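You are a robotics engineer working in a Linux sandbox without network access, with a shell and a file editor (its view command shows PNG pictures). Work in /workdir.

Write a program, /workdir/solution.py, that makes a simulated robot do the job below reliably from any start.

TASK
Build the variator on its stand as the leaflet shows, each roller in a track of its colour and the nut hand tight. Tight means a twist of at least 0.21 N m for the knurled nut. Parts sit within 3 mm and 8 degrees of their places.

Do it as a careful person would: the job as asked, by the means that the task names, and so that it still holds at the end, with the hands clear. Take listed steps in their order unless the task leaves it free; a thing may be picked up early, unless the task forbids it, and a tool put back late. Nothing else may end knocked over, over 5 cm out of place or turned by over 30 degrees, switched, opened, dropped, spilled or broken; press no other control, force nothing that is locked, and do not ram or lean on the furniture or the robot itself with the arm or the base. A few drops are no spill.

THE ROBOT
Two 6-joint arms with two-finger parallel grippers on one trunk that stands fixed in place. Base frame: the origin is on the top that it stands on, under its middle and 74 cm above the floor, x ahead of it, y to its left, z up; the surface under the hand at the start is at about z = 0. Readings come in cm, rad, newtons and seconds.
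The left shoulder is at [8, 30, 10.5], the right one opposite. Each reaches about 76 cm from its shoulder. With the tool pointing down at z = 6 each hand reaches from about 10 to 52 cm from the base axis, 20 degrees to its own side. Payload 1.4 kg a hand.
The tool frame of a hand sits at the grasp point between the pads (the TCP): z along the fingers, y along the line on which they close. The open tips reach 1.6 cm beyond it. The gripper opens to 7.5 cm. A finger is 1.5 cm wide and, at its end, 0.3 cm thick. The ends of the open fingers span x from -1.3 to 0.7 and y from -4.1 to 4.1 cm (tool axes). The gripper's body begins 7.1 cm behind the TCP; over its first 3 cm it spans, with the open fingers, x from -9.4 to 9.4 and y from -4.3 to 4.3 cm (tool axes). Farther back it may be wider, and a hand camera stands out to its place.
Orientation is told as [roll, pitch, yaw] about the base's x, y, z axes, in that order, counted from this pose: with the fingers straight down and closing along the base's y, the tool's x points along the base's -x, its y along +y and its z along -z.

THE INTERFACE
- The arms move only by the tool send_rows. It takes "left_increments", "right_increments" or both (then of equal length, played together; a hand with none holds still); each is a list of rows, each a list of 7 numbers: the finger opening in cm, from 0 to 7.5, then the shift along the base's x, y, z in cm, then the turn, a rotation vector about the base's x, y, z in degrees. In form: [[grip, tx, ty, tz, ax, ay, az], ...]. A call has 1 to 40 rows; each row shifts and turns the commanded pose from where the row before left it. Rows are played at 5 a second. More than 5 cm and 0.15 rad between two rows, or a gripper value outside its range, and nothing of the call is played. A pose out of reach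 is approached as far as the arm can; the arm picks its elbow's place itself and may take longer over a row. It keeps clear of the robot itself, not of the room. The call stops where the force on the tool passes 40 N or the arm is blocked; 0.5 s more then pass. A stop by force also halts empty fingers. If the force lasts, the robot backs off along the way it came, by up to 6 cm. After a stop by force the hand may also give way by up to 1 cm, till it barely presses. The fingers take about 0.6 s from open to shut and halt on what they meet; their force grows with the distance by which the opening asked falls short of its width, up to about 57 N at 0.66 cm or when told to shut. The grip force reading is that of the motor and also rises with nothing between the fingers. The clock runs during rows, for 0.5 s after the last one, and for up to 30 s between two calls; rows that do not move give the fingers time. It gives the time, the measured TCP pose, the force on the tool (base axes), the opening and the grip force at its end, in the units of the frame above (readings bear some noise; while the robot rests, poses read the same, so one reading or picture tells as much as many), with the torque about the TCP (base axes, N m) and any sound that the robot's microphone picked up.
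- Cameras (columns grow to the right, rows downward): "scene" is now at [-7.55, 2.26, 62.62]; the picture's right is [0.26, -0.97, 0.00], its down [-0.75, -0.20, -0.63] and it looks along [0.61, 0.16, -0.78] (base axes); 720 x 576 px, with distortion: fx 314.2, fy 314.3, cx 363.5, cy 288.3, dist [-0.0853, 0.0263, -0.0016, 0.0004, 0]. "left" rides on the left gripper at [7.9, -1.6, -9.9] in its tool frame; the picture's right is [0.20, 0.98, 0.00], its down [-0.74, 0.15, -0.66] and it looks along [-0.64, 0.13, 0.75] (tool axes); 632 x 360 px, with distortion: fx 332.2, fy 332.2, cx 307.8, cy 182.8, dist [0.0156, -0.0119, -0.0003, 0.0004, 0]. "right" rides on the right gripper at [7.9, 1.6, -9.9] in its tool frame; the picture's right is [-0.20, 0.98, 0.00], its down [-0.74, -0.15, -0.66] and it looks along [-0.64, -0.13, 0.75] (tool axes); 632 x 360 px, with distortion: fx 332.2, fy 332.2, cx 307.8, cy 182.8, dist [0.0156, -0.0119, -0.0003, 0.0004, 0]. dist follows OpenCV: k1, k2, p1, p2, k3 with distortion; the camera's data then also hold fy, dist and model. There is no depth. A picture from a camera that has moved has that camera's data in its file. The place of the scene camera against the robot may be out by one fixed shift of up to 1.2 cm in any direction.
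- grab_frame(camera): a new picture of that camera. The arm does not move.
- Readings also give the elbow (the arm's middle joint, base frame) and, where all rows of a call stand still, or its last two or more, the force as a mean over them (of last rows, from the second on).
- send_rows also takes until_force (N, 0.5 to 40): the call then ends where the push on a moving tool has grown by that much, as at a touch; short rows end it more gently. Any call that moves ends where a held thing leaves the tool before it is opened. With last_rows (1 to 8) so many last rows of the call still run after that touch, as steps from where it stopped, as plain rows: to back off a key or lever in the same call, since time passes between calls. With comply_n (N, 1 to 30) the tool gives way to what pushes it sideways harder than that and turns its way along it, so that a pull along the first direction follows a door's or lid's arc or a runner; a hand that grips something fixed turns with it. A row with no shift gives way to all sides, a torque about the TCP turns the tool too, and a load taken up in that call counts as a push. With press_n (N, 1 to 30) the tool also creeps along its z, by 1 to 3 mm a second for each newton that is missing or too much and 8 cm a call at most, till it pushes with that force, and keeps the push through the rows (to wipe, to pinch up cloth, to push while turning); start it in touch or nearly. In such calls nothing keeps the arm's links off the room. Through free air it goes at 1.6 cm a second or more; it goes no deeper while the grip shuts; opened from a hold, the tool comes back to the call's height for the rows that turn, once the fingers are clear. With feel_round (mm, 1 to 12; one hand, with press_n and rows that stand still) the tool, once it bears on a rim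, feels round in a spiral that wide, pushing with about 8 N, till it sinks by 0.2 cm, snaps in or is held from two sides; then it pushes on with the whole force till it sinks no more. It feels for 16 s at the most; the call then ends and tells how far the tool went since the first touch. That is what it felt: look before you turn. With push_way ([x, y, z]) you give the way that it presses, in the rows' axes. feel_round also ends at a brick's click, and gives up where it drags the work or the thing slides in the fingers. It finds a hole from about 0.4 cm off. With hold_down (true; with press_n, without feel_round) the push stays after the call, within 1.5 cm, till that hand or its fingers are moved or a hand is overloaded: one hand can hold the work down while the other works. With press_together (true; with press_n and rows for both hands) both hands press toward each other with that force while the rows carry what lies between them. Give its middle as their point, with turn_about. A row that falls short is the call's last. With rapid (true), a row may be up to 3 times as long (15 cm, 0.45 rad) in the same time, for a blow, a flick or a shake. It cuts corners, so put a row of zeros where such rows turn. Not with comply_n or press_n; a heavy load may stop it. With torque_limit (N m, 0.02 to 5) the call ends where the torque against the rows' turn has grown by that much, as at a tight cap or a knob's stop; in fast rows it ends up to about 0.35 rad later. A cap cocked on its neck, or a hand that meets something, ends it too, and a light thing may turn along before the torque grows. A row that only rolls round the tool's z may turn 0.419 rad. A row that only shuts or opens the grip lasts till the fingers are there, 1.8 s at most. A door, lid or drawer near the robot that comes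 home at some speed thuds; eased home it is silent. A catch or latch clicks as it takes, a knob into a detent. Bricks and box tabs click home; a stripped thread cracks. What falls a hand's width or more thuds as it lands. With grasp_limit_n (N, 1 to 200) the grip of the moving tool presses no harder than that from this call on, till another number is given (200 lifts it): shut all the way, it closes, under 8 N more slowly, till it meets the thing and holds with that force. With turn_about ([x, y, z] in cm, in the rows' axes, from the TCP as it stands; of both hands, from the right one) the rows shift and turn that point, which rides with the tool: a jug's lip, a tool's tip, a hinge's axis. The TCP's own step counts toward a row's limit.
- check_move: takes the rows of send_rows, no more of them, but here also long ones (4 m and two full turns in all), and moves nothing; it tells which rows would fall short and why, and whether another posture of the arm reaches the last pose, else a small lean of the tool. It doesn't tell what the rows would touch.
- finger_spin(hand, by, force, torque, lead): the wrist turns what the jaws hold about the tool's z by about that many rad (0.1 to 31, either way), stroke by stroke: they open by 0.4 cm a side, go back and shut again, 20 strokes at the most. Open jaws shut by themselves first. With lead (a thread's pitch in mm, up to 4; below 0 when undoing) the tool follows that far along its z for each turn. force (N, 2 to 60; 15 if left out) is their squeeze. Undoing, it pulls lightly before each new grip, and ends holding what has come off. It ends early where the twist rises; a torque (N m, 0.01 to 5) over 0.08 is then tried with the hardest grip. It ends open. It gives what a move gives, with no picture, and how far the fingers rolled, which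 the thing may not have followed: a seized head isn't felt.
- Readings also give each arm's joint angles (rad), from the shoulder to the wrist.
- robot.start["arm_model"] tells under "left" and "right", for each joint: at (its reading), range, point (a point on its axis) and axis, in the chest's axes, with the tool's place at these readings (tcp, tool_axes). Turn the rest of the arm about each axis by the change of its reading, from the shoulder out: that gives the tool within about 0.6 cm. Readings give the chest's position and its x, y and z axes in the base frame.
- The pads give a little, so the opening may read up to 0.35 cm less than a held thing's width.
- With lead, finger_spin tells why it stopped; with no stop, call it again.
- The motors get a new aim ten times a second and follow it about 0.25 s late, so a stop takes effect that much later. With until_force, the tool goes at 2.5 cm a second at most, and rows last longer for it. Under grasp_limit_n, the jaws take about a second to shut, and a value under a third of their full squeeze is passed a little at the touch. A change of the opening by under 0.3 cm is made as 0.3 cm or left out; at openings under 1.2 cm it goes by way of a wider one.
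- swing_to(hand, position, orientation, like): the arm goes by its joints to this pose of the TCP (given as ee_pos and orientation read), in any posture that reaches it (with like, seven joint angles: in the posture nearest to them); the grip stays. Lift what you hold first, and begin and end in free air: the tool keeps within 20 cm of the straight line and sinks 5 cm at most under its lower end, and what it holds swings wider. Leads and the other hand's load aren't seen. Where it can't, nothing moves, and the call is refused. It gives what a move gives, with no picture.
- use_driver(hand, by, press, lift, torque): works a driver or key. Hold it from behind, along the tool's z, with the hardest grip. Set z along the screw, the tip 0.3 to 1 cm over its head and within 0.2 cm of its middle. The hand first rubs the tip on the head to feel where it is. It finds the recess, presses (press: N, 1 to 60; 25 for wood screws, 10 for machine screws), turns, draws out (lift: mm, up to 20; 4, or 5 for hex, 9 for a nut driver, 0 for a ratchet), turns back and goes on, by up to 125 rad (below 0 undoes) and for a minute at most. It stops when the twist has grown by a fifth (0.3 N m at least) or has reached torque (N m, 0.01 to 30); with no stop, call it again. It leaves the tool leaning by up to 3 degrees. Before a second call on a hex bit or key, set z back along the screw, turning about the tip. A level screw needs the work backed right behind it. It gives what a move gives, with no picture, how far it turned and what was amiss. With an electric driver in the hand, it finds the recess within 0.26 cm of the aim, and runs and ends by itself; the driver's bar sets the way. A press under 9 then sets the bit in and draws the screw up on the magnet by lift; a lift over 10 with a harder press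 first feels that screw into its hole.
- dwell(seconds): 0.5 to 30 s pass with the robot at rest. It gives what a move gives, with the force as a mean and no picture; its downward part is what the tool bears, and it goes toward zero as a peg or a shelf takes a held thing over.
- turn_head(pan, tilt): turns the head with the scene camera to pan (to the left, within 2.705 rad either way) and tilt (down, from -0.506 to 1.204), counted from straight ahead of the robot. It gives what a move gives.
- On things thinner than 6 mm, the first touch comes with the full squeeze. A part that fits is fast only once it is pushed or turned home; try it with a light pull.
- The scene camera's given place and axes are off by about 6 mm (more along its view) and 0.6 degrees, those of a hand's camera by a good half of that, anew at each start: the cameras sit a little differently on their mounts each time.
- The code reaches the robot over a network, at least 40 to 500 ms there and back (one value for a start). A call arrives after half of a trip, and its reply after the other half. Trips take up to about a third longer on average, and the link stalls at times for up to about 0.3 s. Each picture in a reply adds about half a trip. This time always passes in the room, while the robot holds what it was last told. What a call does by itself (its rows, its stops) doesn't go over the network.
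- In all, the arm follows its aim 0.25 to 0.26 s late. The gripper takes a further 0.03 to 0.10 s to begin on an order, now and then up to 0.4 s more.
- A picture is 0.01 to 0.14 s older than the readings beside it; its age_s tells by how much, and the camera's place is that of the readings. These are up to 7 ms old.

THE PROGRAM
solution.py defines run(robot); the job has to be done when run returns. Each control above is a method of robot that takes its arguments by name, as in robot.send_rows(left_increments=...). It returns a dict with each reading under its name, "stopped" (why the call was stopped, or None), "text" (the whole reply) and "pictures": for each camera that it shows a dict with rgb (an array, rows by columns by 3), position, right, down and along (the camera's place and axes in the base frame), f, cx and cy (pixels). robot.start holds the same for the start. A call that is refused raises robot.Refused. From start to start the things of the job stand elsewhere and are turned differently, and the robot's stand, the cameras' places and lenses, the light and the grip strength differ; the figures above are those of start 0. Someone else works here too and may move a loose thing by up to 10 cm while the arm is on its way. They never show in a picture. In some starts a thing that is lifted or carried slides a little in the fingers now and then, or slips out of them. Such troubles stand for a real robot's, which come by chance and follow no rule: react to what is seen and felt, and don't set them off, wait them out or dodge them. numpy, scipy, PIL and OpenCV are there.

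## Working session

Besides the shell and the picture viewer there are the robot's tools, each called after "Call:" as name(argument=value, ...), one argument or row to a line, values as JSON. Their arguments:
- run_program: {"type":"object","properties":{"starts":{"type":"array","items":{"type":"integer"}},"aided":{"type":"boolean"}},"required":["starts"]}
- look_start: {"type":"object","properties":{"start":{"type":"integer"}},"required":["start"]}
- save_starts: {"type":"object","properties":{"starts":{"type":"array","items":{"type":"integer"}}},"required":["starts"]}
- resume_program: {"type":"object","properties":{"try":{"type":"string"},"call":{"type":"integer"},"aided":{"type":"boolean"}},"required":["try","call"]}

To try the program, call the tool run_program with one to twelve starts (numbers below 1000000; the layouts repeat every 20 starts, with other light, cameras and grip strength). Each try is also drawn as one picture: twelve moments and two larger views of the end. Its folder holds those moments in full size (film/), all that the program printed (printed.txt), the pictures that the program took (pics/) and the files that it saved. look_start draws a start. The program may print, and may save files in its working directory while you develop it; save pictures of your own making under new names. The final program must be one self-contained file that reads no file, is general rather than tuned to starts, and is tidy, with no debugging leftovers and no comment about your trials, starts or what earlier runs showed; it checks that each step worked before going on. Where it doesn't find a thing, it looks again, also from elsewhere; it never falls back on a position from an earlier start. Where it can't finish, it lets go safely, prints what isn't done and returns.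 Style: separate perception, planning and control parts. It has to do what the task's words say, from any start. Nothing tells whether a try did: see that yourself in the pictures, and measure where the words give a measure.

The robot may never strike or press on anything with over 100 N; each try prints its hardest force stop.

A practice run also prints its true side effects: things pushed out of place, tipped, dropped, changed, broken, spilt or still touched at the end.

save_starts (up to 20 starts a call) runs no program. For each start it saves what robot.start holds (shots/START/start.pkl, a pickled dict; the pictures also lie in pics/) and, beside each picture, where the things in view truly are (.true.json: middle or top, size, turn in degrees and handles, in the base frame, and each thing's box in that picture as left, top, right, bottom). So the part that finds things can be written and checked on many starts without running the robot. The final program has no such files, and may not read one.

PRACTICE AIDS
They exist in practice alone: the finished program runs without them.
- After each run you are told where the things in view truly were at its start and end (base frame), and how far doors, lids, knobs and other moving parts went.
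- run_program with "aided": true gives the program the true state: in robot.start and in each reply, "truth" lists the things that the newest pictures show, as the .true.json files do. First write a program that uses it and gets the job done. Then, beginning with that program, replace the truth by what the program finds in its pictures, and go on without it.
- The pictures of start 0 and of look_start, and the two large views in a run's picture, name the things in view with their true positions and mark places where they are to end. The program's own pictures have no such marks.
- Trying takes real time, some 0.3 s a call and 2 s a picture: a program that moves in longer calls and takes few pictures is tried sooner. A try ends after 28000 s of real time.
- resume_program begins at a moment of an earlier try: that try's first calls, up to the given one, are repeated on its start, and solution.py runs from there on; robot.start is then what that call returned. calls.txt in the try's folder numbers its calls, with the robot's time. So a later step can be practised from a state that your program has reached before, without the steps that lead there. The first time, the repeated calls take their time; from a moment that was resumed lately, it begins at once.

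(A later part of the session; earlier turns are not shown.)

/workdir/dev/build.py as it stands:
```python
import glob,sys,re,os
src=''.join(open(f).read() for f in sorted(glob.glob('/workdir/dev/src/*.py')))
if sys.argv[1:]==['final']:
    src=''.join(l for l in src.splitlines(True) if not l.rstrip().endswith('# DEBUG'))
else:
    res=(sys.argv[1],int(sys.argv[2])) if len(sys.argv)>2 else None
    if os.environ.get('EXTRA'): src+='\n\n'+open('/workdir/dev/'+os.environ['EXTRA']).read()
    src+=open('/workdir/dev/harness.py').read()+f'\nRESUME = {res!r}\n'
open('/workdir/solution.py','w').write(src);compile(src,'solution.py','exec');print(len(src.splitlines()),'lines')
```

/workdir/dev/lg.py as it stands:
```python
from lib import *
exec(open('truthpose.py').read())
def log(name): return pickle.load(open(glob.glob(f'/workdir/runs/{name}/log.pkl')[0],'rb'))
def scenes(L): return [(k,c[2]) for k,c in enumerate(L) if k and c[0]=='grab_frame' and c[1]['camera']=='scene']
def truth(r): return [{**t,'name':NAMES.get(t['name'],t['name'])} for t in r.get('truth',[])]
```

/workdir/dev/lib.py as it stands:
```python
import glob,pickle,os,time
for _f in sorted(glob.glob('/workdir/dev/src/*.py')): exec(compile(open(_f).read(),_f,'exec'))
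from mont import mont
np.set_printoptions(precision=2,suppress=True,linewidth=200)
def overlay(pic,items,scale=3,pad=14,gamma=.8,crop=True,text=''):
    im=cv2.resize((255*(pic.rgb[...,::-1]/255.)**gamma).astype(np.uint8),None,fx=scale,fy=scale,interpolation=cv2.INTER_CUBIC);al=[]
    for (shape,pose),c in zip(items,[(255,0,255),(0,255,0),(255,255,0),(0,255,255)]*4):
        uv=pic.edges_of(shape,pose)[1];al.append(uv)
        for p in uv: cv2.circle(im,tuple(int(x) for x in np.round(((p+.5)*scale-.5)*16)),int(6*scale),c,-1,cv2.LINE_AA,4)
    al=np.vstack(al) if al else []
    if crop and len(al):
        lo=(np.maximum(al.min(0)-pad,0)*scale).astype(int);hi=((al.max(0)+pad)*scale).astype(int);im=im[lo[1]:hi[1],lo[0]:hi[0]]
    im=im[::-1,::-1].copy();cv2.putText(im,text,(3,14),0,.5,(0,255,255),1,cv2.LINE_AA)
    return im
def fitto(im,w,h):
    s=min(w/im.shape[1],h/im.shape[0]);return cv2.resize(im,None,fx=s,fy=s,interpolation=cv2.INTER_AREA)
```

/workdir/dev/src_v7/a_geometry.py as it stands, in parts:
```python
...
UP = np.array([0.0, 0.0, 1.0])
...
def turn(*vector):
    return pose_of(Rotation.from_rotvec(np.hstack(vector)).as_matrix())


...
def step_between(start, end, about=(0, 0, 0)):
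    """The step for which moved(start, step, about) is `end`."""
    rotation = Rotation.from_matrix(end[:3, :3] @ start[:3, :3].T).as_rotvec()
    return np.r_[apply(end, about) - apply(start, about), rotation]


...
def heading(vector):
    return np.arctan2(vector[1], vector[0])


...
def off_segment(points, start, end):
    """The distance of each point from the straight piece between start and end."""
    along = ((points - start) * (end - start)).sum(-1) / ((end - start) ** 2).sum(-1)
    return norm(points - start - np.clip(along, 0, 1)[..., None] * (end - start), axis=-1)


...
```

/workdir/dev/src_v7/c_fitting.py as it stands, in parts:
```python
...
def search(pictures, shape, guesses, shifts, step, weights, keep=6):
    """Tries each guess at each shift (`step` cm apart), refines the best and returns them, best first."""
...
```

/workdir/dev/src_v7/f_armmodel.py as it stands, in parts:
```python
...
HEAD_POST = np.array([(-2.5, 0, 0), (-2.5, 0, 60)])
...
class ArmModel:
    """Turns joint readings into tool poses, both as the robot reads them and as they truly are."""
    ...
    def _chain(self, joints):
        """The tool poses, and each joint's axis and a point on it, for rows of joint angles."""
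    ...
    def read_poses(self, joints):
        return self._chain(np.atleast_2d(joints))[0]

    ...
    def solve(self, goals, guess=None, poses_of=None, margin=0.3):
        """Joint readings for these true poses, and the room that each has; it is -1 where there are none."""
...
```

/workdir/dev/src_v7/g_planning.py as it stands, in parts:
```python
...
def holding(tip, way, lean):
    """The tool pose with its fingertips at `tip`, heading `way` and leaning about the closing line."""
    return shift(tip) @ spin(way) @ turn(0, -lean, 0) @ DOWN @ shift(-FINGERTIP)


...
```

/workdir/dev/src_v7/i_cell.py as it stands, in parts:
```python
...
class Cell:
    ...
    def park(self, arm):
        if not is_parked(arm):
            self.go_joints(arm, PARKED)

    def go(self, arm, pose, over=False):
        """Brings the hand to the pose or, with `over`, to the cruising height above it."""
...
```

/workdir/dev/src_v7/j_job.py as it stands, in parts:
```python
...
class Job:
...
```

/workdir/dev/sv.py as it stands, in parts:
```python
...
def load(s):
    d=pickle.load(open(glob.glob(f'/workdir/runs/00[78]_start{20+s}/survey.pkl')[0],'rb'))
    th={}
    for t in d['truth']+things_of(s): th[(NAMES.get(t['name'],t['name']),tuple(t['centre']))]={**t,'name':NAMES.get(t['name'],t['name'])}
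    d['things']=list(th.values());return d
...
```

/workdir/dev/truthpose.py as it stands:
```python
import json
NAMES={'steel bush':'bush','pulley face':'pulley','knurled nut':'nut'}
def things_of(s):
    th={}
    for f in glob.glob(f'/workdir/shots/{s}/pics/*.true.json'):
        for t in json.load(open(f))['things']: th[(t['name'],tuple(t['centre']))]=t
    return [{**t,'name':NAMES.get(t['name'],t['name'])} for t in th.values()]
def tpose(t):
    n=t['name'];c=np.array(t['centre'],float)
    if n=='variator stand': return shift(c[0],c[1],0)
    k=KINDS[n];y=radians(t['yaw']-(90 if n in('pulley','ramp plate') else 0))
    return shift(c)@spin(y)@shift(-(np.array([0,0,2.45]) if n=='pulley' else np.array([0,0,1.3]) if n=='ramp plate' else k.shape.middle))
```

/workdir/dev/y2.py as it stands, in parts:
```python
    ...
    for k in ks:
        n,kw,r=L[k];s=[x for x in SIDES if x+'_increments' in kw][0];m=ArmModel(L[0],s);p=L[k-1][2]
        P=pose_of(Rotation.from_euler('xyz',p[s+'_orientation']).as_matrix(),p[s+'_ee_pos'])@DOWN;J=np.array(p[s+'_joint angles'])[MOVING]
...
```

```bash
cd /workdir/dev; sed -i "s/p=L\[k-1\]\[2\]/p=next(c[2] for c in L[k-1:0:-1] if c[0]=='send_rows')/" y2.py; python y2.py
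```

```text
022_start111 322 left grip 4.16 row 38 of 40
    [ 0.61 -0.62  2.35  1.4   1.42 -1.92] [13.   1.7 10.4  2.6] [12.2 -6.5  9.6]
    [ 0.62 -0.66  2.42  1.36  1.42 -1.91] [11.6  1.   9.2  1.1] [11.4 -6.2  8. ]
   got [ 0.62 -0.63  2.39  1.37  1.42 -1.9 ]
022_start71 329 left grip 4.16 row 19 of 21
    [ 0.34 -0.61  2.34  1.41  1.69  2.  ] [15.2  1.6  3.1 10.3] [12.3 -6.4  9.7]
    [ 0.33 -0.65  2.42  1.37  1.69  2.  ] [13.8  0.9  1.7  9.1] [11.6 -6.1  8.1]
   got [ 0.33 -0.62  2.38  1.4   1.68  1.99]
023_start108 424 right grip 4.6 row 18 of 33
    [ 0.82 -1.08  2.39  1.37  1.93 -1.5 ] [12.9  3.  11.   3.3] [14.1  0.5 15.7]
    [ 0.85 -1.13  2.42  1.36  1.95 -1.56] [13.3  3.1 10.8  3.4] [14.3  0.7 15.7]
   got [ 0.82 -1.09  2.4   1.37  1.93 -1.49]
023_start108 435 right grip 4.6 row 16 of 31
    [ 0.67 -1.13  2.42  1.3   1.86 -1.62] [13.4  3.5 11.3  3.5] [14.8  0.3 15.7]
    [ 0.69 -1.17  2.44  1.28  1.88 -1.69] [13.6  3.6 11.   3.7] [15.1  0.5 15.7]
   got [ 0.7  -1.12  2.41  1.31  1.89 -1.58]
023_start108 482 right grip 4.6 row 30 of 40
    [ 0.69 -1.24  2.51  1.13  1.89 -1.88] [14.5  5.6 12.1  5.3] [16.9  2.2 16.9]
    [ 0.71 -1.25  2.52  1.16  1.9  -1.92] [14.4  5.1 11.5  5.1] [16.6  2.1 16.5]
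   got [ 0.67 -1.24  2.5   1.13  1.86 -1.9 ]
023_start111 302 left grip 4.16 row 37 of 39
    [ 0.61 -0.6   2.34  1.4   1.42 -1.92] [13.2  1.9 10.6  2.8] [12.3 -6.7  9.7]
    [ 0.63 -0.64  2.42  1.36  1.42 -1.9 ] [11.8  1.2  9.4  1.4] [11.6 -6.4  8.1]
   got [ 0.62 -0.63  2.39  1.37  1.42 -1.9 ]
023_start115 487 right grip 4.6 row 22 of 25
    [ 0.8  -0.62  2.38  1.33  1.55 -1.92] [14.   2.6 10.9  3.5] [12.9  7.9  9.4]
    [ 0.84 -0.7   2.47  1.32  1.56 -1.88] [12.1  1.2  9.   1.5] [11.5  7.   7.8]
   got [ 0.81 -0.64  2.4   1.33  1.55 -1.91]
023_start115 502 right grip 4.6 row 22 of 26
    [ 1.   -0.66  2.36  1.36  1.7  -1.74] [14.   2.6 11.   3.8] [12.7  7.9 11. ]
    [ 1.   -0.67  2.43  1.3   1.7  -1.74] [13.2  2.6 10.5  3. ] [12.7  8.   9.4]
   got [ 1.   -0.67  2.41  1.31  1.7  -1.75]
023_start115 560 right grip 4.6 row 4 of 8
    [ 1.06 -0.66  2.38  1.35  1.79 -1.97] [15.9  3.2 11.   5.5] [13.5  8.7 11. ]
    [ 1.1  -0.69  2.46  1.32  1.79 -1.93] [14.5  2.4  9.8  4.1] [12.8  8.3  9.4]
   got [ 1.09 -0.67  2.41  1.35  1.79 -1.95]
023_start115 614 right grip 4.6 row 3 of 7
    [ 0.99 -0.69  2.38  1.33  1.72 -2.01] [15.8  3.3 11.2  5.3] [13.5  8.9 11. ]
    [ 0.98 -0.67  2.43  1.32  1.69 -2.01] [14.8  2.6 10.3  4.3] [12.9  8.5  9.3]
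   got [ 0.98 -0.67  2.42  1.32  1.7  -2.02]
023_start115 615 right grip 4.6 row 1 of 40
   got [ 0.98 -0.67  2.42  1.32  1.7  -2.02]
```

```bash
cd /workdir/dev; cat > x_self2.py <<'EOF'
def _run(self):
    cell=self.cell;rng=np.random.default_rng(int(abs(cell.robot.start['left_ee_pos'][2])*1000));out=[]
    for arm in cell.arms.values(): cell.park(arm)
    arm=cell.arms['left'];m=arm.model
    cell.go(arm,holding(np.array([34,22,14.]),-0.2,0.2))
    C=m.read_poses(arm.command)[0]
    def rows(poses,w):
        return [[w,*s[:3].tolist(),*np.degrees(s[3:]).tolist()] for s in (step_between(a,b) for a,b in zip([C]+poses,poses))]
    while len(out)<700:
        z=rng.choice([rng.uniform(.3,4),rng.uniform(4,22),rng.uniform(4,22)]);lean=radians(rng.uniform(-35,40));yaw=rng.uniform(-2.2,2.2);w=float(rng.choice([2.9,4.5,7.5]))
        sway=radians(rng.choice([0,rng.uniform(-22,22)]))
        az=rng.uniform(-1.25,1.0);tips=[np.r_[m.base[:2]+r*np.array([np.cos(az),np.sin(az)]),z] for r in np.linspace(26,6,36)]
        poses=[holding(t,heading(t-m.base)+yaw,lean)@turn(sway,0,0) for t in tips]
        J,room=m.solve(poses,None,m.read_poses,-99)
        ok=np.flatnonzero(room>0.03)
        if len(ok)<6: continue
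        ok=np.split(ok,np.flatnonzero(np.diff(ok)>1)+1)[0];poses=[poses[k] for k in ok];J=J[ok]
        if J[:,2].max()<2.15: continue
        lead=list(m.read_poses(arm.command+(J[0]-arm.command)*np.array([.25,.5,.75])[:,None]))
        try: r=cell.robot.check_move(left_increments=rows(lead+poses,w))
        except cell.robot.Refused as e: out.append((len(out),J,w,'REFUSED '+str(e)));continue
        out.append((len(out),J,w,r['text']))
    pickle.dump(out,open('self.pkl','wb'));print(len(out))
Job.run=_run
EOF
EXTRA=x_self2.py python build.py
```

```text
2222 lines
```

Call:
run_program(
  starts=[13,14],
)

```text
start 13: the program ran to its end; ended at 163 s after 704 calls; force stops 0; side effects: none; picture: runs/024_start13/film.png
truly, at the start (base frame, cm): variator stand middle [30.1, -2.9, 4.6], turned -91.0 degrees; steel bush middle [23.1, 17.3, 2.9], turned -73.0 degrees; pulley face middle [42.1, 17.5, 3.9], turned -89.0 degrees; ramp plate middle [31.8, 33.8, 2.2], turned 37.0 degrees; red roller middle [45.5, -19.0, 1.9], turned 0.0 degrees; blue roller middle [38.5, -19.0, 1.9], turned 0.0 degrees; red roller middle [45.5, -26.0, 1.9], turned 0.0 degrees; blue roller middle [38.5, -26.0, 1.9], turned 0.0 degrees; red roller middle [45.5, -33.0, 1.9], turned 0.0 degrees; blue roller middle [38.5, -33.0, 1.9], turned 0.0 degrees; slide piece middle [30.6, -14.4, 1.7], turned 149.0 degrees; slide piece middle [25.9, -18.7, 1.7], turned 123.0 degrees; slide piece middle [24.6, -30.1, 1.7], turned 39.0 degrees; knurled nut middle [31.6, -33.6, 1.7], turned 92.0 degrees; roller parts board middle [36.0, -27.5, 0.8], turned -90.0 degrees; pulley parts board middle [35.5, 21.8, 1.8], turned -89.0 degrees
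truly, at the end (base frame, cm): variator stand middle [30.1, -2.9, 4.6], turned -91.0 degrees; steel bush middle [23.1, 17.3, 2.9], turned -73.0 degrees; pulley face middle [42.1, 17.5, 3.9], turned -89.0 degrees; ramp plate middle [31.8, 33.8, 2.2], turned 37.0 degrees; red roller middle [45.5, -19.0, 1.9], turned 0.0 degrees; blue roller middle [38.5, -19.0, 1.9], turned 0.0 degrees; red roller middle [45.5, -26.0, 1.9], turned 0.0 degrees; blue roller middle [38.5, -26.0, 1.9], turned 0.0 degrees; red roller middle [45.5, -33.0, 1.9], turned 0.0 degrees; blue roller middle [38.5, -33.0, 1.9], turned 0.0 degrees; slide piece middle [30.6, -14.4, 1.7], turned 149.0 degrees; slide piece middle [25.9, -18.7, 1.7], turned 123.0 degrees; slide piece middle [24.6, -30.1, 1.7], turned 39.0 degrees; knurled nut middle [31.6, -33.6, 1.7], turned 92.0 degrees; pulley parts board middle [35.5, 21.8, 1.8], turned -89.0 degrees; roller parts board middle [36.0, -27.5, 0.8], turned -90.0 degrees
700
The variator is built.
real 352 cpu 16 calls 705

start 14: the program ran to its end; ended at 101 s after 704 calls; force stops 0; side effects: none; picture: runs/024_start14/film.png
truly, at the start (base frame, cm): variator stand middle [29.4, -3.8, 4.6], turned 96.0 degrees; steel bush middle [21.7, 17.2, 2.9], turned 17.0 degrees; pulley face middle [37.2, 18.2, 3.5], turned -167.0 degrees; ramp plate middle [27.3, 36.6, 2.0], turned 153.0 degrees; red roller middle [45.5, -19.0, 1.9], turned 0.0 degrees; blue roller middle [38.5, -19.0, 1.9], turned 0.0 degrees; red roller middle [45.5, -26.0, 1.9], turned 0.0 degrees; blue roller middle [38.5, -26.0, 1.9], turned 0.0 degrees; red roller middle [45.5, -33.0, 1.9], turned 0.0 degrees; blue roller middle [38.5, -33.0, 1.9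], turned 0.0 degrees; slide piece middle [31.7, -21.0, 1.7], turned -63.0 degrees; slide piece middle [21.7, -18.6, 1.7], turned 92.0 degrees; slide piece middle [23.5, -30.1, 1.7], turned 164.0 degrees; knurled nut middle [28.0, -35.7, 1.7], turned -59.0 degrees; roller parts board middle [36.0, -27.5, 0.8], turned -90.0 degrees; pulley parts board middle [36.0, 21.5, 1.8], turned -90.0 degrees
truly, at the end (base frame, cm): variator stand middle [29.4, -3.8, 4.6], turned 96.0 degrees; steel bush middle [21.7, 17.2, 2.9], turned 17.0 degrees; pulley face middle [37.2, 18.2, 3.5], turned -167.0 degrees; ramp plate middle [27.3, 36.6, 2.0], turned 153.0 degrees; red roller middle [45.5, -19.0, 1.9], turned 0.0 degrees; blue roller middle [38.5, -19.0, 1.9], turned 0.0 degrees; red roller middle [45.5, -26.0, 1.9], turned 0.0 degrees; blue roller middle [38.5, -26.0, 1.9], turned 0.0 degrees; red roller middle [45.5, -33.0, 1.9], turned 0.0 degrees; blue roller middle [38.5, -33.0, 1.9], turned 0.0 degrees; slide piece middle [31.7, -21.0, 1.7], turned -63.0 degrees; slide piece middle [21.7, -18.6, 1.7], turned 92.0 degrees; slide piece middle [23.5, -30.1, 1.7], turned 164.0 degrees; knurled nut middle [28.0, -35.7, 1.7], turned -59.0 degrees; pulley parts board middle [36.0, 21.5, 1.8], turned -90.0 degrees; roller parts board middle [36.0, -27.5, 0.8], turned -90.0 degrees
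700
The variator is built.
real 310 cpu 17 calls 705
```

```bash
cd /workdir/dev; cat > y3.py <<'EOF'
from lg import *
import re,collections
S=[];why=collections.Counter()
for run in ('024_start13','024_start14'):
    L=log(run);m=ArmModel(L[0],'left');out=pickle.load(open(f'../runs/{run}/self.pkl','rb'))
    for i,J,w,t in out:
        g=re.search(r'\(row (\d+): (.*?);',t)
        if not g: why['free' if 'REFUSED' not in t else 'ref']+=1;S.append((J,None,w));continue
        n=int(g[1]);why[(g[2][:40],n>4)]+=1
        if n>4 and 'body' in g[2]: S.append((J[:n-4],J[n-4],w))
def gaps(m,J):
    J=np.atleast_2d(J);poses,_,points=m._chain(J)
    balls = m.balls[:, :3] @ poses[:, :3, :3].transpose(0, 2, 1) + poses[:, None, :3, 3]
    rods = (m.base, m.base + 11 * UP, 5.6), (points[:, 1:2], points[:, 2:3], 4.9), (*HEAD_POST, 4.0)
    return np.array([off_segment(balls, s, e) - r - m.balls[:, 3] for s,e,r in rods]).transpose(1,0,2)
if __name__=='__main__':
    print(why)
    B=np.array([s[1] for s in S if s[1] is not None]);W=np.array([s[2] for s in S if s[1] is not None]);G=gaps(m,B);g=G.min((1,2))
    print(len(B),np.percentile(g,[0,5,25,50,75,90,95,100]).round(1))
    for i in np.argsort(-g)[:45]:
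        P=m.read_poses(B[i])[0];print(B[i],W[i],G[i,:2].min(0).round(1),(P[:3,3]-m.base).round(1))
EOF
python y3.py
```

```text
Counter({("the arm would meet the robot's body", True): 1154, 'free': 244, ("the arm would meet the robot's body", False): 2})
1154 [-2.7 -1.  -0.6 -0.2  0.3  1.   1.9  6.8]
[ 1.25 -0.52  2.73  0.66  1.91 -1.78] 4.5 [12.8  9.7 14.2  6.8] [ 15.1 -14.7   3. ]
[ 1.01 -0.73  2.79  0.68  1.75 -1.79] 2.9 [11.4  8.8 12.6  5.6] [ 16.1 -12.    3.3]
[-1.27 -0.26  2.58  0.87  1.27  1.51] 2.9 [14.4  7.5  5.  14. ] [13.5 12.4  1.8]
[-1.56 -0.32  2.6   0.87  1.12  1.39] 2.9 [13.4  7.9  4.7 13.6] [11.3 15.1  3.6]
[ 0.95 -0.41  2.6   0.93  1.79 -1.68] 7.5 [12.5  6.7 12.9  4.5] [15.7 -8.5  2.7]
[-1.3  -0.39  2.59  0.95  1.08  1.47] 4.5 [14.1  7.5  4.5 13. ] [15.1 11.1  5.3]
[ 1.25  0.01  2.31  1.16  1.58 -0.72] 2.9 [ 4.6  5.5 11.6  4.2] [  7.1 -11.6   3.2]
[-0.9  -0.75  2.73  0.81  1.5   1.74] 7.5 [12.8  7.3  4.1 11.8] [15.3 10.3  3.5]
[-1.26 -0.27  2.62  0.9   1.02  1.34] 4.5 [12.7  7.   4.  12.8] [15.8  8.8  3.7]
[-0.82 -0.68  2.72  0.65  1.01 -1.03] 4.5 [ 4.   9.3 11.9  4.7] [16.6  9.4  3.4]
[-1.44 -0.01  2.32  1.19  1.37  0.48] 7.5 [ 5.4  5.   3.8 10.6] [ 6.8 11.3  4.3]
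[ 1.18 -0.34  2.63  0.92  2.14 -1.3 ] 7.5 [ 9.6  7.2 12.5  3.7] [16.6 -7.4  4.9]
[-0.77 -0.06  2.35  1.18  1.74  0.59] 2.9 [4.3 3.8 3.7 8.6] [7.9 8.2 3.5]
[ 1.27 -0.28  2.54  1.01  2.03 -1.3 ] 2.9 [10.4  6.9 12.9  3.7] [14.7 -9.9  4.8]
[-1.03 -0.08  2.31  1.22  1.71  0.89] 2.9 [ 8.3  4.7  3.3 10.8] [ 7.6 10.5  4.2]
[-1.54 -0.35  2.63  0.82  1.23  1.02] 4.5 [ 9.2  7.   3.3 12.1] [ 9.5 13.9  2.1]
[ 1.02 -0.16  2.52  1.04  1.91 -1.32] 4.5 [10.4  5.3 12.6  3.1] [14.9 -5.9  2.7]
[-1.2  -0.11  2.3   1.21  1.49  0.31] 7.5 [3.1 4.6 4.7 9. ] [ 7.1 10.5  5.4]
[-0.81 -0.7   2.7   0.89  1.73  1.8 ] 2.9 [12.3  6.1  3.1 11.1] [12.8 11.1  2.4]
[ 0.29 -0.47  2.57  1.09  1.51 -1.95] 2.9 [12.5  4.2 10.9  3. ] [15.2 -1.2  2.7]
[-0.33 -0.54  2.59  1.06  1.62 -1.84] 2.9 [12.   4.5 10.8  2.9] [12.3  9.7  3.4]
[-1.03 -0.66  2.75  0.82  1.2   1.36] 4.5 [10.5  6.4  2.8 10.9] [15.8  6.9  3.5]
[-1.33 -0.5   2.74  0.76  1.16  1.1 ] 7.5 [ 8.7  6.5  2.8 11.1] [13.1 10.6  2. ]
[-1.11 -0.29  2.34  1.25  1.49  0.46] 2.9 [4.  3.1 2.7 8.5] [8.  8.8 6.9]
[-1.11 -0.16  2.39  1.13  1.56  0.37] 2.9 [2.6 4.4 3.9 8.2] [6.9 9.8 3.8]
[ 0.61 -0.56  2.71  0.43  1.78  0.32] 2.9 [ 2.6 12.3  9.3 12.1] [ 18.5 -10.3   2. ]
[ 1.15 -0.87  2.79  0.75  2.09  0.98] 2.9 [4.4 7.  2.5 8.9] [ 10.9 -11.9   2.5]
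[-1.38 -0.46  2.59  0.96  1.26  1.28] 2.9 [11.7  6.2  2.5 11.8] [11.6 12.1  4.1]
[ 0.68 -0.5   2.5   1.19  1.45 -1.99] 2.9 [12.5  3.4 10.5  2.5] [12.6 -7.6  4.4]
[-1.03 -0.22  2.45  1.08  1.49  0.47] 4.5 [3.3 4.  2.5 8.5] [8.8 8.  3.2]
[ 1.05 -0.68  2.54  1.15  1.7   1.99] 2.9 [14.   3.8  2.5 10.5] [  6.3 -14.5   5.8]
[ 1.1  -0.31  2.5   1.05  1.85  1.59] 4.5 [12.2  5.5  2.5 12.2] [  7.2 -13.3   1.9]
[ 1.29 -0.47  2.59  1.02  2.17  1.85] 2.9 [11.7  6.3  2.4 11.6] [  9.8 -12.9   2.7]
[-0.03 -0.54  2.64  1.02  1.67 -1.76] 2.9 [11.1  3.9 10.4  2.4] [13.7  6.3  2.4]
[-1.05 -0.32  2.51  1.    1.55  0.46] 7.5 [2.4 4.5 2.8 8.1] [8.1 9.3 2.5]
[-1.39 -0.25  2.52  1.11  1.38  1.53] 2.9 [13.5  3.6  2.3 11.3] [ 9.5 10.9  2.6]
[0.45 0.06 2.42 1.12 1.17 0.71] 4.5 [ 7.7  4.5  2.3 11.5] [  5.7 -12.8   3.3]
[-0.65 -0.61  2.46  1.28  1.47  1.75] 2.9 [14.3  2.3  2.3 10. ] [14.1  3.2  7.7]
[ 1.04 -0.83  2.46  1.26  1.66 -1.71] 4.5 [12.5  2.7 10.3  2.3] [12.  -9.  10.3]
[-0.15 -0.52  2.59  1.09  1.62  1.89] 2.9 [13.4  3.6  2.3 10.3] [14.6 -1.3  2.7]
[-1.22 -0.81  2.73  0.82  0.95 -1.29] 2.9 [ 4.3  7.  10.1  2.2] [11.3 12.7  3.8]
[-1.52 -0.03  2.3   1.33  1.28  0.54] 4.5 [ 6.1  3.3  2.2 10.3] [ 7.5 10.1  7. ]
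[-1.55 -0.08  2.4   1.19  1.13  0.23] 7.5 [2.2 4.3 2.4 9. ] [8.1 9.8 5.4]
[-1.41  0.06  2.46  1.08  1.18  0.67] 2.9 [ 6.9  4.1  2.2 11.1] [10.3  8.7  2.5]
[-1.39  0.22  2.32  1.15  1.31  0.14] 2.9 [2.2 4.1 5.7 9.5] [6.7 9.7 1.8]
```

```bash
cd /workdir/dev; cat > y4.py <<'EOF'
from y3 import *
B=np.array([s[1] for s in S if s[1] is not None]);F=np.vstack([s[0] for s in S if len(s[0])])
gB=gaps(m,B).min((1,2));gF=gaps(m,F).min((1,2))
for q in ([0.85,-1.13,2.42,1.36,1.95,-1.56],[0.71,-1.25,2.52,1.16,1.9,-1.92],[1,-0.67,2.43,1.3,1.7,-1.74]):
  for mir in (0,1):
    q=np.array(q)
    if mir: q=q*[-1,1,1,1,-1,-1]+[0,0,0,0,pi,0]
    print('Q',q)
    for nm,X,g in(('B',B,gB),('F',F,gF)):
        d=norm((X-q)*[.15,1,2,1,1,.6],axis=1)
        for i in np.argsort(d)[:3]: print('  ',nm,X[i],g[i].round(1),d[i].round(2))
for lo,hi in((-1.6,-1.1),(-1.1,-.8),(-.8,-.5),(-.5,-.2),(-.2,1)):
    k=(B[:,1]>lo)&(B[:,1]<hi);print(lo,hi,k.sum(),np.percentile(gB[k],[5,50,90,100]).round(1) if k.any() else '')
for lo,hi in((-1.7,-1.1),(-1.1,-.6),(-.6,0),(0,.6),(.6,1),(1,1.4)):
    k=(B[:,0]>lo)&(B[:,0]<hi);print('j0',lo,hi,k.sum(),np.percentile(gB[k],[5,50,90,100]).round(1) if k.any() else '')
EOF
python y4.py
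```

```text
Q [ 0.85 -1.13  2.42  1.36  1.95 -1.56]
   B [ 1.04 -0.83  2.46  1.26  1.66 -1.71] 2.3 0.45
   B [ 0.57 -0.97  2.34  1.5   1.58 -1.74] -0.6 0.47
   B [-0.21 -0.88  2.53  1.17  1.56 -1.54] 0.2 0.57
   F [ 1.01 -0.8   2.45  1.24  1.65 -1.74] 2.7 0.48
   F [ 0.52 -0.95  2.34  1.48  1.57 -1.79] -0.1 0.49
   F [ 0.99 -0.78  2.44  1.22  1.64 -1.76] 3.2 0.5
Q [-0.85 -1.13  2.42  1.36  1.19  1.56]
   B [-1.47 -0.74  2.47  1.28  1.41  1.6 ] 1.8 0.48
   B [ 0.25 -0.73  2.52  1.21  1.39  1.48] 0.9 0.54
   B [-1.47 -0.66  2.39  1.43  1.48  1.44] -0.1 0.57
   F [-0.25 -0.89  2.28  1.49  1.32  1.43] 2.0 0.43
   F [-0.19 -0.87  2.28  1.47  1.34  1.49] 2.4 0.43
   F [-0.14 -0.86  2.28  1.45  1.35  1.54] 2.9 0.44
Q [ 0.71 -1.25  2.52  1.16  1.9  -1.92]
   B [ 1.04 -0.83  2.46  1.26  1.66 -1.71] 2.3 0.53
   B [-0.21 -0.88  2.53  1.17  1.56 -1.54] 0.2 0.56
   B [ 1.   -0.78  2.61  1.13  1.96 -1.35] 1.1 0.61
   F [ 1.01 -0.8   2.45  1.24  1.65 -1.74] 2.7 0.55
   F [ 0.99 -0.78  2.44  1.22  1.64 -1.76] 3.2 0.57
   F [-0.23 -0.86  2.52  1.15  1.56 -1.56] 0.7 0.58
Q [-0.71 -1.25  2.52  1.16  1.24  1.92]
   B [-1.47 -0.74  2.47  1.28  1.41  1.6 ] 1.8 0.61
   B [ 0.25 -0.73  2.52  1.21  1.39  1.48] 0.9 0.62
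   B [-0.65 -0.61  2.46  1.28  1.47  1.75] 2.3 0.71
   F [-1.45 -0.71  2.46  1.26  1.41  1.62] 2.2 0.62
   F [-1.42 -0.69  2.45  1.24  1.42  1.65] 2.7 0.64
   F [ 0.28 -0.7   2.51  1.19  1.39  1.51] 1.4 0.64
Q [ 1.   -0.67  2.43  1.3   1.7  -1.74]
   B [ 0.96 -0.62  2.45  1.29  1.63 -1.73] 1.8 0.1
   B [ 1.04 -0.83  2.46  1.26  1.66 -1.71] 2.3 0.18
   B [ 1.31 -0.61  2.44  1.31  1.6  -1.53] 0.5 0.18
   F [ 0.94 -0.59  2.44  1.28  1.63 -1.75] 2.3 0.11
   F [ 0.93 -0.57  2.43  1.26  1.63 -1.77] 2.8 0.13
   F [ 0.97 -0.75  2.44  1.2   1.64 -1.77] 3.6 0.15
Q [-1.   -0.67  2.43  1.3   1.44  1.74]
   B [-0.65 -0.61  2.46  1.28  1.47  1.75] 2.3 0.1
   B [-0.82 -0.64  2.44  1.34  1.5   1.58] 0.9 0.13
   B [-1.47 -0.74  2.47  1.28  1.41  1.6 ] 1.8 0.15
   F [-1.4  -0.67  2.45  1.22  1.42  1.67] 3.2 0.12
   F [-0.63 -0.59  2.45  1.26  1.48  1.76] 2.8 0.12
   F [-1.42 -0.69  2.45  1.24  1.42  1.65] 2.7 0.12
-1.6 -1.1 4 [-0.7 -0.4 -0.1 -0.1]
-1.1 -0.8 97 [-1.3 -0.5  0.6  2.5]
-0.8 -0.5 432 [-0.9 -0.3  0.9  6.8]
-0.5 -0.2 405 [-1.  -0.2  0.8  5. ]
-0.2 1 216 [-1.  -0.1  1.6  4.2]
j0 -1.7 -1.1 69 [-0.7  0.7  2.8  5. ]
j0 -1.1 -0.6 187 [-1.  -0.2  1.3  4.1]
j0 -0.6 0 294 [-1.  -0.3  0.5  2.9]
j0 0 0.6 305 [-1.  -0.3  0.5  3. ]
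j0 0.6 1 195 [-1.1 -0.2  0.8  4.5]
j0 1 1.4 103 [-0.7  0.4  2.3  6.8]
```

```bash
cd /workdir/dev; cat > y5.py <<'EOF'
from y3 import *
R=[]
for run in ('024_start13','024_start14'):
    for i,J,w,t in pickle.load(open(f'../runs/{run}/self.pkl','rb')):
        g=re.search(r'\(row (\d+): (.*?);',t)
        if g and int(g[1])>4: n=int(g[1]);R.append((gaps(m,J[n-4]).min(),J[n-4],len(J)+3,t))
R.sort(key=lambda r:-r[0])
for g,J,n,t in R[:9]+R[500:502]: print(g.round(1),J,n,t[:420].replace('\n',' | '))
EOF
python y5.py
```

```text
6.8 [ 1.25 -0.52  2.73  0.66  1.91 -1.78] 15 left hand would fall short: row 12, 13, 14, 15 (row 12: the arm would meet the robot's body; short by 0.6 cm and 0.0 rad; no clear posture reaches the last pose from here; it does with the tool turned by [0.14, 0.209, 0.035] rad about the base axes)
5.6 [ 1.01 -0.73  2.79  0.68  1.75 -1.79] 23 left hand would fall short: row 14, 15, 16, 17, 18, 19, 20, 21, 22, 23 (row 14: the arm would meet the robot's body; short by 0.6 cm and 0.0 rad; no clear posture reaches the last pose from here; it does with the tool turned by [0.454, 0.209, 0.14] rad about the base axes)
5.0 [-1.27 -0.26  2.58  0.87  1.27  1.51] 39 left hand would fall short: row 17, 18, 19, 20, 21, 22, 23, 24, 25, 26, 27, 28, 29, 30, 31, 32, 33, 34, 35, 36, 37, 38, 39 (row 17: the arm would meet the robot's body; short by 0.5 cm and 0.0 rad; no clear posture reaches the last pose from here)
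4.7 [-1.56 -0.32  2.6   0.87  1.12  1.39] 39 left hand would fall short: row 16, 17, 18, 19, 20, 21, 22, 23, 24, 25, 26, 27, 28, 29, 30, 31, 32, 33, 34, 35, 36, 37, 38, 39 (row 16: the arm would meet the robot's body; short by 0.8 cm and 0.0 rad; no clear posture reaches the last pose from here)
4.5 [ 0.95 -0.41  2.6   0.93  1.79 -1.68] 30 left hand would fall short: row 18, 19, 20, 21, 22, 23, 24, 25, 26, 27, 28, 29, 30 (row 18: the arm would meet the robot's body; short by 0.4 cm and 0.0 rad; no clear posture reaches the last pose from here)
4.5 [-1.3  -0.39  2.59  0.95  1.08  1.47] 39 left hand would fall short: row 16, 17, 18, 19, 20, 21, 22, 23, 24, 25, 26, 27, 28, 29, 30, 31, 32, 33, 34, 35, 36, 37, 38, 39 (row 16: the arm would meet the robot's body; short by 0.6 cm and 0.0 rad; no clear posture reaches the last pose from here)
4.2 [ 1.25  0.01  2.31  1.16  1.58 -0.72] 34 left hand would fall short: row 26, 27, 28, 29, 30, 31, 32, 33, 34 (row 26: the arm would meet the robot's body; short by 0.4 cm and 0.0 rad; no clear posture reaches the last pose from here)
4.1 [-0.9  -0.75  2.73  0.81  1.5   1.74] 38 left hand would fall short: row 17, 18, 19, 20, 21, 22, 23, 24, 25, 26, 27, 28, 29, 30, 31, 32, 33, 34, 35, 36, 37, 38 (row 17: the arm would meet the robot's body; short by 0.7 cm and 0.0 rad; no clear posture reaches the last pose from here)
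4.0 [-1.26 -0.27  2.62  0.9   1.02  1.34] 39 left hand would fall short: row 17, 18, 19, 20, 21, 22, 23, 24, 25, 26, 27, 28, 29, 30, 31, 32, 33, 34, 35, 36, 37, 38, 39 (row 17: the arm would meet the robot's body; short by 0.7 cm and 0.0 rad; no clear posture reaches the last pose from here)
-0.1 [ 0.13 -0.2   2.44  1.24  1.39  0.48] 39 left hand would fall short: row 33, 34, 35, 36, 37, 38, 39 (row 33: the arm would meet the robot's body; short by 0.7 cm and 0.0 rad; no clear posture reaches the last pose from here)
-0.1 [ 0.52 -0.05  2.43  1.23  1.54 -0.78] 39 left hand would fall short: row 35, 36, 37, 38, 39 (row 35: the arm would meet the robot's body; short by 0.6 cm and 0.0 rad; no clear posture reaches the last pose from here)
```

```bash
cd /workdir/dev; cat > y6.py <<'EOF'
from y3 import *
import matplotlib;matplotlib.use('Agg');import matplotlib.pyplot as plt
B=np.array([s[1] for s in S if s[1] is not None]);g=gaps(m,B).min((1,2))
P=m.read_poses(B)
f,ax=plt.subplots(2,3,figsize=(16,10))
k=g>1.5
for a,(nm,q) in zip(ax[0],(('x-8.6',(-8.6,0,-7)),('cam',(9,-1.6,-11)),('tip',(0,0,1.5)))):
    X=P[:,:3,:3]@np.array(q)+P[:,:3,3];a.scatter(X[~k,0],X[~k,1],s=3,c='gray');s=a.scatter(X[k,0],X[k,1],c=g[k],s=25);a.set_title(nm);a.set_aspect('equal')
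ax[1,0].scatter(B[:,5],g,c=B[:,0],s=8,cmap='coolwarm');ax[1,0].set_title('gap vs roll, colour j0')
ax[1,1].scatter(P[:,2,3],g,c=B[:,0],s=8,cmap='coolwarm');ax[1,1].set_title('gap vs z')
ax[1,2].scatter(B[:,5],B[:,2]+0.55*B[:,3],c=g,s=8);ax[1,2].set_title('elbow+.55 j3 vs roll')
plt.tight_layout();plt.savefig('../tmp/p.png',dpi=80)
EOF
python y6.py
```

```text
Traceback (most recent call last):
  File "/workdir/dev/y6.py", line 2, in <module>
    import matplotlib;matplotlib.use('Agg');import matplotlib.pyplot as plt
    ^^^^^^^^^^^^^^^^^
ModuleNotFoundError: No module named 'matplotlib'
```

```bash
cd /workdir/dev; cat > y6.py <<'EOF'
from y3 import *
from scipy.optimize import minimize
S2=[s for s in S if s[1] is not None and len(s[0])]
B=np.array([s[1] for s in S2]);F=np.vstack([s[0][-4:] for s in S if len(s[0])]);g=gaps(m,B).min((1,2))
def frames(J):
    total=np.tile(np.eye(4),(len(J),1,1));out=[total]
    for axis,point,angle in zip(m.axes,m.points,(J-m.zero).T):
        link=np.tile(np.eye(4),(len(J),1,1));link[:,:3,:3]=Rotation.from_rotvec(angle[:,None]*axis).as_matrix();link[:,:3,3]=point-link[:,:3,:3]@point
        total=total@link;out.append(total)
    out[-1]=out[-1]@m.home
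    return out
fB,fF=frames(B[g>1.3]),frames(F);print((g>1.3).sum(),len(F))
rng=np.random.default_rng(0)
for a,b in((0,6),(1,6),(2,6),(0,5),(0,4),(2,4),(3,6)):
    TB=inv(fB[a])@fB[b];TF=inv(fF[a])@fF[b];best=[]
    def d(T,x):
        return norm(T[:,:3,:3]@x[:3]+T[:,:3,3]-x[3:6],axis=1)-x[6]
    def cost(x): return -(1/(1+np.exp(np.clip((d(TB,x)-.3)/.4,-30,30)))).sum()+(1/(1+np.exp(np.clip((d(TF,x)+.1)/.2,-30,30)))).sum()*.5
    for _ in range(25):
        h=rng.uniform([-9,-5,-14],[9,5,1]) if b==6 else m.points[b-1]+rng.normal(0,4,3);i=rng.integers(len(TB));c=TB[i,:3,:3]@h+TB[i,:3,3]
        tgt=[m.base+5*UP,m.base+9*UP,m.points[1]*.7+m.points[2]*.3,m.points[2]*.3+m.points[3]*.7][a]+rng.normal(0,3,3)
        r=minimize(cost,np.r_[h,tgt,norm(c-tgt)],method='Nelder-Mead',options=dict(maxfev=900));best.append((r.fun,r.x))
    best.sort(key=lambda x:x[0])
    for f,x in best[:2]: print(a,b,round(f,1),x.round(1),(d(TB,x)<.5).sum(),(d(TF,x)<0).sum())
EOF
timeout 500 python y6.py
```

```text
98 5592
0 6 -11.0 [-2.2  2.3 -1.6  6.3 38.6  1.9  6.8] 17 7
0 6 -9.7 [-2.6 -0.5 -4.1 -2.3 35.8 -3.2 19.9] 17 6
1 6 -12.8 [-9.6  0.2 -5.5  7.8 29.2  9.1 11.2] 23 4
1 6 -12.3 [-9.7 -0.  -6.8  9.3 29.8 11.   9.8] 22 4
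2 6 -14.0 [-7.6  0.1 -7.4 11.  29.3  7.6  7. ] 25 1
2 6 -11.0 [-9.2  0.1 -1.2  3.  29.2  7.2 10.8] 22 8
0 5 -8.6 [41.5 31.  19.8  7.3 37.8  4.7  6.9] 15 3
0 5 -8.6 [41.6 31.  19.8  7.3 37.8  4.7  7. ] 15 3
0 4 -12.8 [31.7  3.2 18.2  5.9 31.4  8.1 26.8] 17 0
0 4 -12.1 [31.5 56.5 18.7  5.9 28.8  8.3 26.7] 14 0
2 4 -7.6 [ 27.5  86.7   6.  -14.8 -77.8   2.  164. ] 0 0
2 4 -7.6 [ 31.4 278.2  -5.2 -23.2  58.1 -10.6 219.9] 0 0
3 6 -7.4 [ -2.8   0.2 -11.9  46.4  29.5  31.9   7. ] 3 0
3 6 -7.3 [ -2.5   1.  -11.   46.6  29.4  31.    7.2] 2 0
```

```bash
cd /workdir/dev; cat > y7.py <<'EOF'
from y3 import *
B=np.array([s[1] for s in S if s[1] is not None]);F=np.vstack([s[0] for s in S if len(s[0])])
R=np.array([[0.62,-0.66,2.42,1.36,1.42,-1.91],[0.33,-0.65,2.42,1.37,1.69,2],[0.85,-1.13,2.42,1.36,1.95,-1.56],[0.69,-1.17,2.44,1.28,1.88,-1.69],[0.71,-1.25,2.52,1.16,1.9,-1.92],[0.84,-0.7,2.47,1.32,1.56,-1.88],[1,-0.67,2.43,1.3,1.7,-1.74],[1.1,-0.69,2.46,1.32,1.79,-1.93],[.98,-.67,2.43,1.32,1.69,-2.01]])
b0=m.balls.copy()
for extra in ([],[(-7.5,0,-6.5,3)],[(-7.5,0,-6.5,4)],[(-8.5,0,-6,4)],[(-8.5,0,-6,5)],[(-9.5,0,-5.5,5)],[(-9.5,0,-5.5,6)],[(-6.5,0,-6,5)],[(-6.5,0,-6,6)]):
    m.balls=np.vstack([b0]+extra);g=gaps(m,B).min((1,2));f=gaps(m,F).min((1,2))
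    print(extra,'blocked with gap>.3,1,2.5:',[(g>x).sum() for x in(.3,1,2.5)],'free lost:',[(f<x).sum() for x in(.3,1)],len(f),gaps(m,R).min((1,2)).round(1))
EOF
python y7.py
```

```text
[] blocked with gap>.3,1,2.5: [np.int64(291), np.int64(116), np.int64(27)] free lost: [np.int64(1073), np.int64(2688)] 33246 [1.  1.  3.  3.7 5.  1.1 2.5 2.3 2.5]
[(-7.5, 0, -6.5, 3)] blocked with gap>.3,1,2.5: [np.int64(291), np.int64(116), np.int64(27)] free lost: [np.int64(1073), np.int64(2688)] 33246 [1.  1.  2.5 2.9 2.4 1.1 2.5 1.  1.8]
[(-7.5, 0, -6.5, 4)] blocked with gap>.3,1,2.5: [np.int64(291), np.int64(115), np.int64(25)] free lost: [np.int64(1073), np.int64(2688)] 33246 [1.  1.  1.5 1.9 1.4 0.6 1.8 0.  0.8]
[(-8.5, 0, -6, 4)] blocked with gap>.3,1,2.5: [np.int64(291), np.int64(116), np.int64(25)] free lost: [np.int64(1073), np.int64(2688)] 33246 [ 1.   1.   1.1  1.6  1.   0.5  1.7 -0.4  0.3]
[(-8.5, 0, -6, 5)] blocked with gap>.3,1,2.5: [np.int64(289), np.int64(99), np.int64(25)] free lost: [np.int64(1073), np.int64(2694)] 33246 [ 0.9  0.2  0.1  0.6  0.  -0.5  0.7 -1.4 -0.7]
[(-9.5, 0, -5.5, 5)] blocked with gap>.3,1,2.5: [np.int64(290), np.int64(107), np.int64(25)] free lost: [np.int64(1073), np.int64(2692)] 33246 [ 1.   0.3 -0.1  0.4 -0.2 -0.4  0.6 -1.7 -1. ]
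[(-9.5, 0, -5.5, 6)] blocked with gap>.3,1,2.5: [np.int64(266), np.int64(84), np.int64(24)] free lost: [np.int64(1088), np.int64(2769)] 33246 [ 0.1 -0.7 -1.1 -0.6 -1.2 -1.4 -0.4 -2.7 -2. ]
[(-6.5, 0, -6, 5)] blocked with gap>.3,1,2.5: [np.int64(285), np.int64(94), np.int64(24)] free lost: [np.int64(1073), np.int64(2703)] 33246 [ 0.5  0.   0.6  1.   0.8 -0.6  0.8 -0.7 -0.1]
[(-6.5, 0, -6, 6)] blocked with gap>.3,1,2.5: [np.int64(226), np.int64(82), np.int64(22)] free lost: [np.int64(1133), np.int64(2836)] 33246 [-0.5 -1.  -0.4  0.  -0.2 -1.6 -0.2 -1.7 -1.1]
```

```bash
cd /workdir/dev; grep -h "plan " /workdir/runs/02[23]*/notes.txt | python -c "
import sys,re,collections,numpy as np
D=collections.defaultdict(list)
for l in sys.stdin:
    m=re.search(r'plan (.*?) (left|right) (\w+) ([\d.]+)',l)
    if m: D[(m[1],m[3]=='None')].append(float(m[4]))
for k,v in sorted(D.items()): print(k,len(v),np.percentile(v,[0,50,90,100]).round(1))
"; grep -h "plan \|SETBACK" /workdir/runs/023_start108/notes.txt | tail -22 | cut -c1-200; cat truthpose.py
```

```text
('blue roller', False) 76 [1.2 1.5 1.9 3.3]
('blue roller', True) 2 [0.4 0.4 0.5 0.5]
('bush', False) 26 [0.8 1.  1.3 2.4]
('nut', False) 28 [ 0.9  1.7 12.7 24.4]
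('nut', True) 3 [ 3.3  5.6  9.1 10. ]
('pulley', False) 26 [0.6 0.7 0.8 0.8]
('ramp plate', False) 29 [0.8 1.2 4.8 5. ]
('red roller', False) 73 [1.2 1.4 2.1 2.5]
('red roller', True) 2 [0.4 0.4 0.4 0.4]
('slide piece', False) 73 [1.1 1.8 2.9 4.2]
('slide piece', True) 38 [ 0.5  0.8 13.8 16.3]
[285] plan ramp plate left 0 1.98 lean [15.39  7.83] [27.35 -4.46  5.48] [-0.19 -0.48  2.51  0.96  1.4  -0.87  0.97  0.57  1.21  1.29  1.69  0.78]
[311] plan slide piece right 2 3.18 lean [10.    9.96] [31.3  -5.47  6.52] [-0.62  0.    2.23  1.08  1.54  0.3   0.63  0.56  1.29  1.41  1.45  0.83]
[341] plan slide piece right 0 1.72 lean [8.   7.81] [25.93 -0.63  6.51] [ 0.7  -0.13  2.29  0.84  1.61  0.29  1.03  0.35  1.53  1.17  1.47 -0.87]
[371] plan slide piece right 0 2.8 lean [10.    9.58] [24.62 -7.62  6.6 ] [0.41 0.05 2.2  1.06 1.52 0.38 0.89 0.43 1.48 1.4  1.58 0.05]
[373] SETBACK the slide piece is not where it was
[385] plan slide piece right 0 2.97 lean [0.   0.45] [24.69 -7.74  6.55] [ 0.12 -0.11  2.3   0.96  1.58 -0.17  0.89  0.25  1.67  1.2   1.58  0.04]
[423] plan nut right 10 23.75 lean [27.2 15.3] [27.38 -4.62  8.3 ] [ 0.73 -1.42  2.89  1.23  1.76 -1.98  0.87  0.16  1.71  1.05  1.41 -0.65]
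[424] SETBACK the right arm fell short
[434] plan nut right 10 23.92 lean [28.12 14.96] [27.4  -4.54  8.23] [ 0.85 -1.42  2.89  1.23  1.83 -1.88  0.88  0.17  1.7   1.06  1.41 -0.65]
[435] SETBACK the right arm fell short
[480] plan nut right 10 24.35 lean [29.14 14.93] [27.42 -4.54  8.25] [ 0.97 -1.41  2.9   1.24  1.9  -1.73  0.88  0.17  1.7   1.06  1.41 -0.65]
[482] SETBACK the right arm fell short
[527] plan nut right None 3.33 lean [18. 33.] [ 15.37 -18.     0.36] [0.12 0.08 2.26 1.12 1.55 0.12 0.51 0.29 2.19 1.19 1.31 0.46]
[551] plan nut right 11 1.67 lean [12.51  7.98] [27.41 -4.57  8.24] [ 1.   -0.49  2.58  0.89  1.43 -1.07  0.92  0.26  1.58  1.17  1.49 -0.62]
[559] SETBACK the right arm stopped: stopped in row 5 (right hand): the held thing left the tool; the commanded pose is now the measured one
[572] plan nut right None 5.64 lean [30.21 28.  ] [ 27.03 -18.02   0.67] [1.13 0.11 2.33 1.17 1.82 0.44 0.2  0.44 1.88 1.21 1.27 0.67]
[579] SETBACK the fingers missed the nut
[592] SETBACK no hand can take the nut as it lies
[643] SETBACK no hand can take the nut as it lies
[696] plan nut right None 9.97 lean [39.21 20.5 ] [ 27.03 -17.98   0.67] [-0.19  0.11  2.51  1.08  1.16  0.24  0.54  0.49  1.73  1.28  1.58  0.03]
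[705] SETBACK the fingers missed the nut
[761] SETBACK no hand can take the nut as it lies
import json
NAMES={'steel bush':'bush','pulley face':'pulley','knurled nut':'nut'}
def things_of(s):
    th={}
    for f in glob.glob(f'/workdir/shots/{s}/pics/*.true.json'):
        for t in json.load(open(f))['things']: th[(t['name'],tuple(t['centre']))]=t
    return [{**t,'name':NAMES.get(t['name'],t['name'])} for t in th.values()]
def tpose(t):
    n=t['name'];c=np.array(t['centre'],float)
    if n=='variator stand': return shift(c[0],c[1],0)
    k=KINDS[n];y=radians(t['yaw']-(90 if n in('pulley','ramp plate') else 0))
    return shift(c)@spin(y)@shift(-(np.array([0,0,2.45]) if n=='pulley' else np.array([0,0,1.3]) if n=='ramp plate' else k.shape.middle))
```

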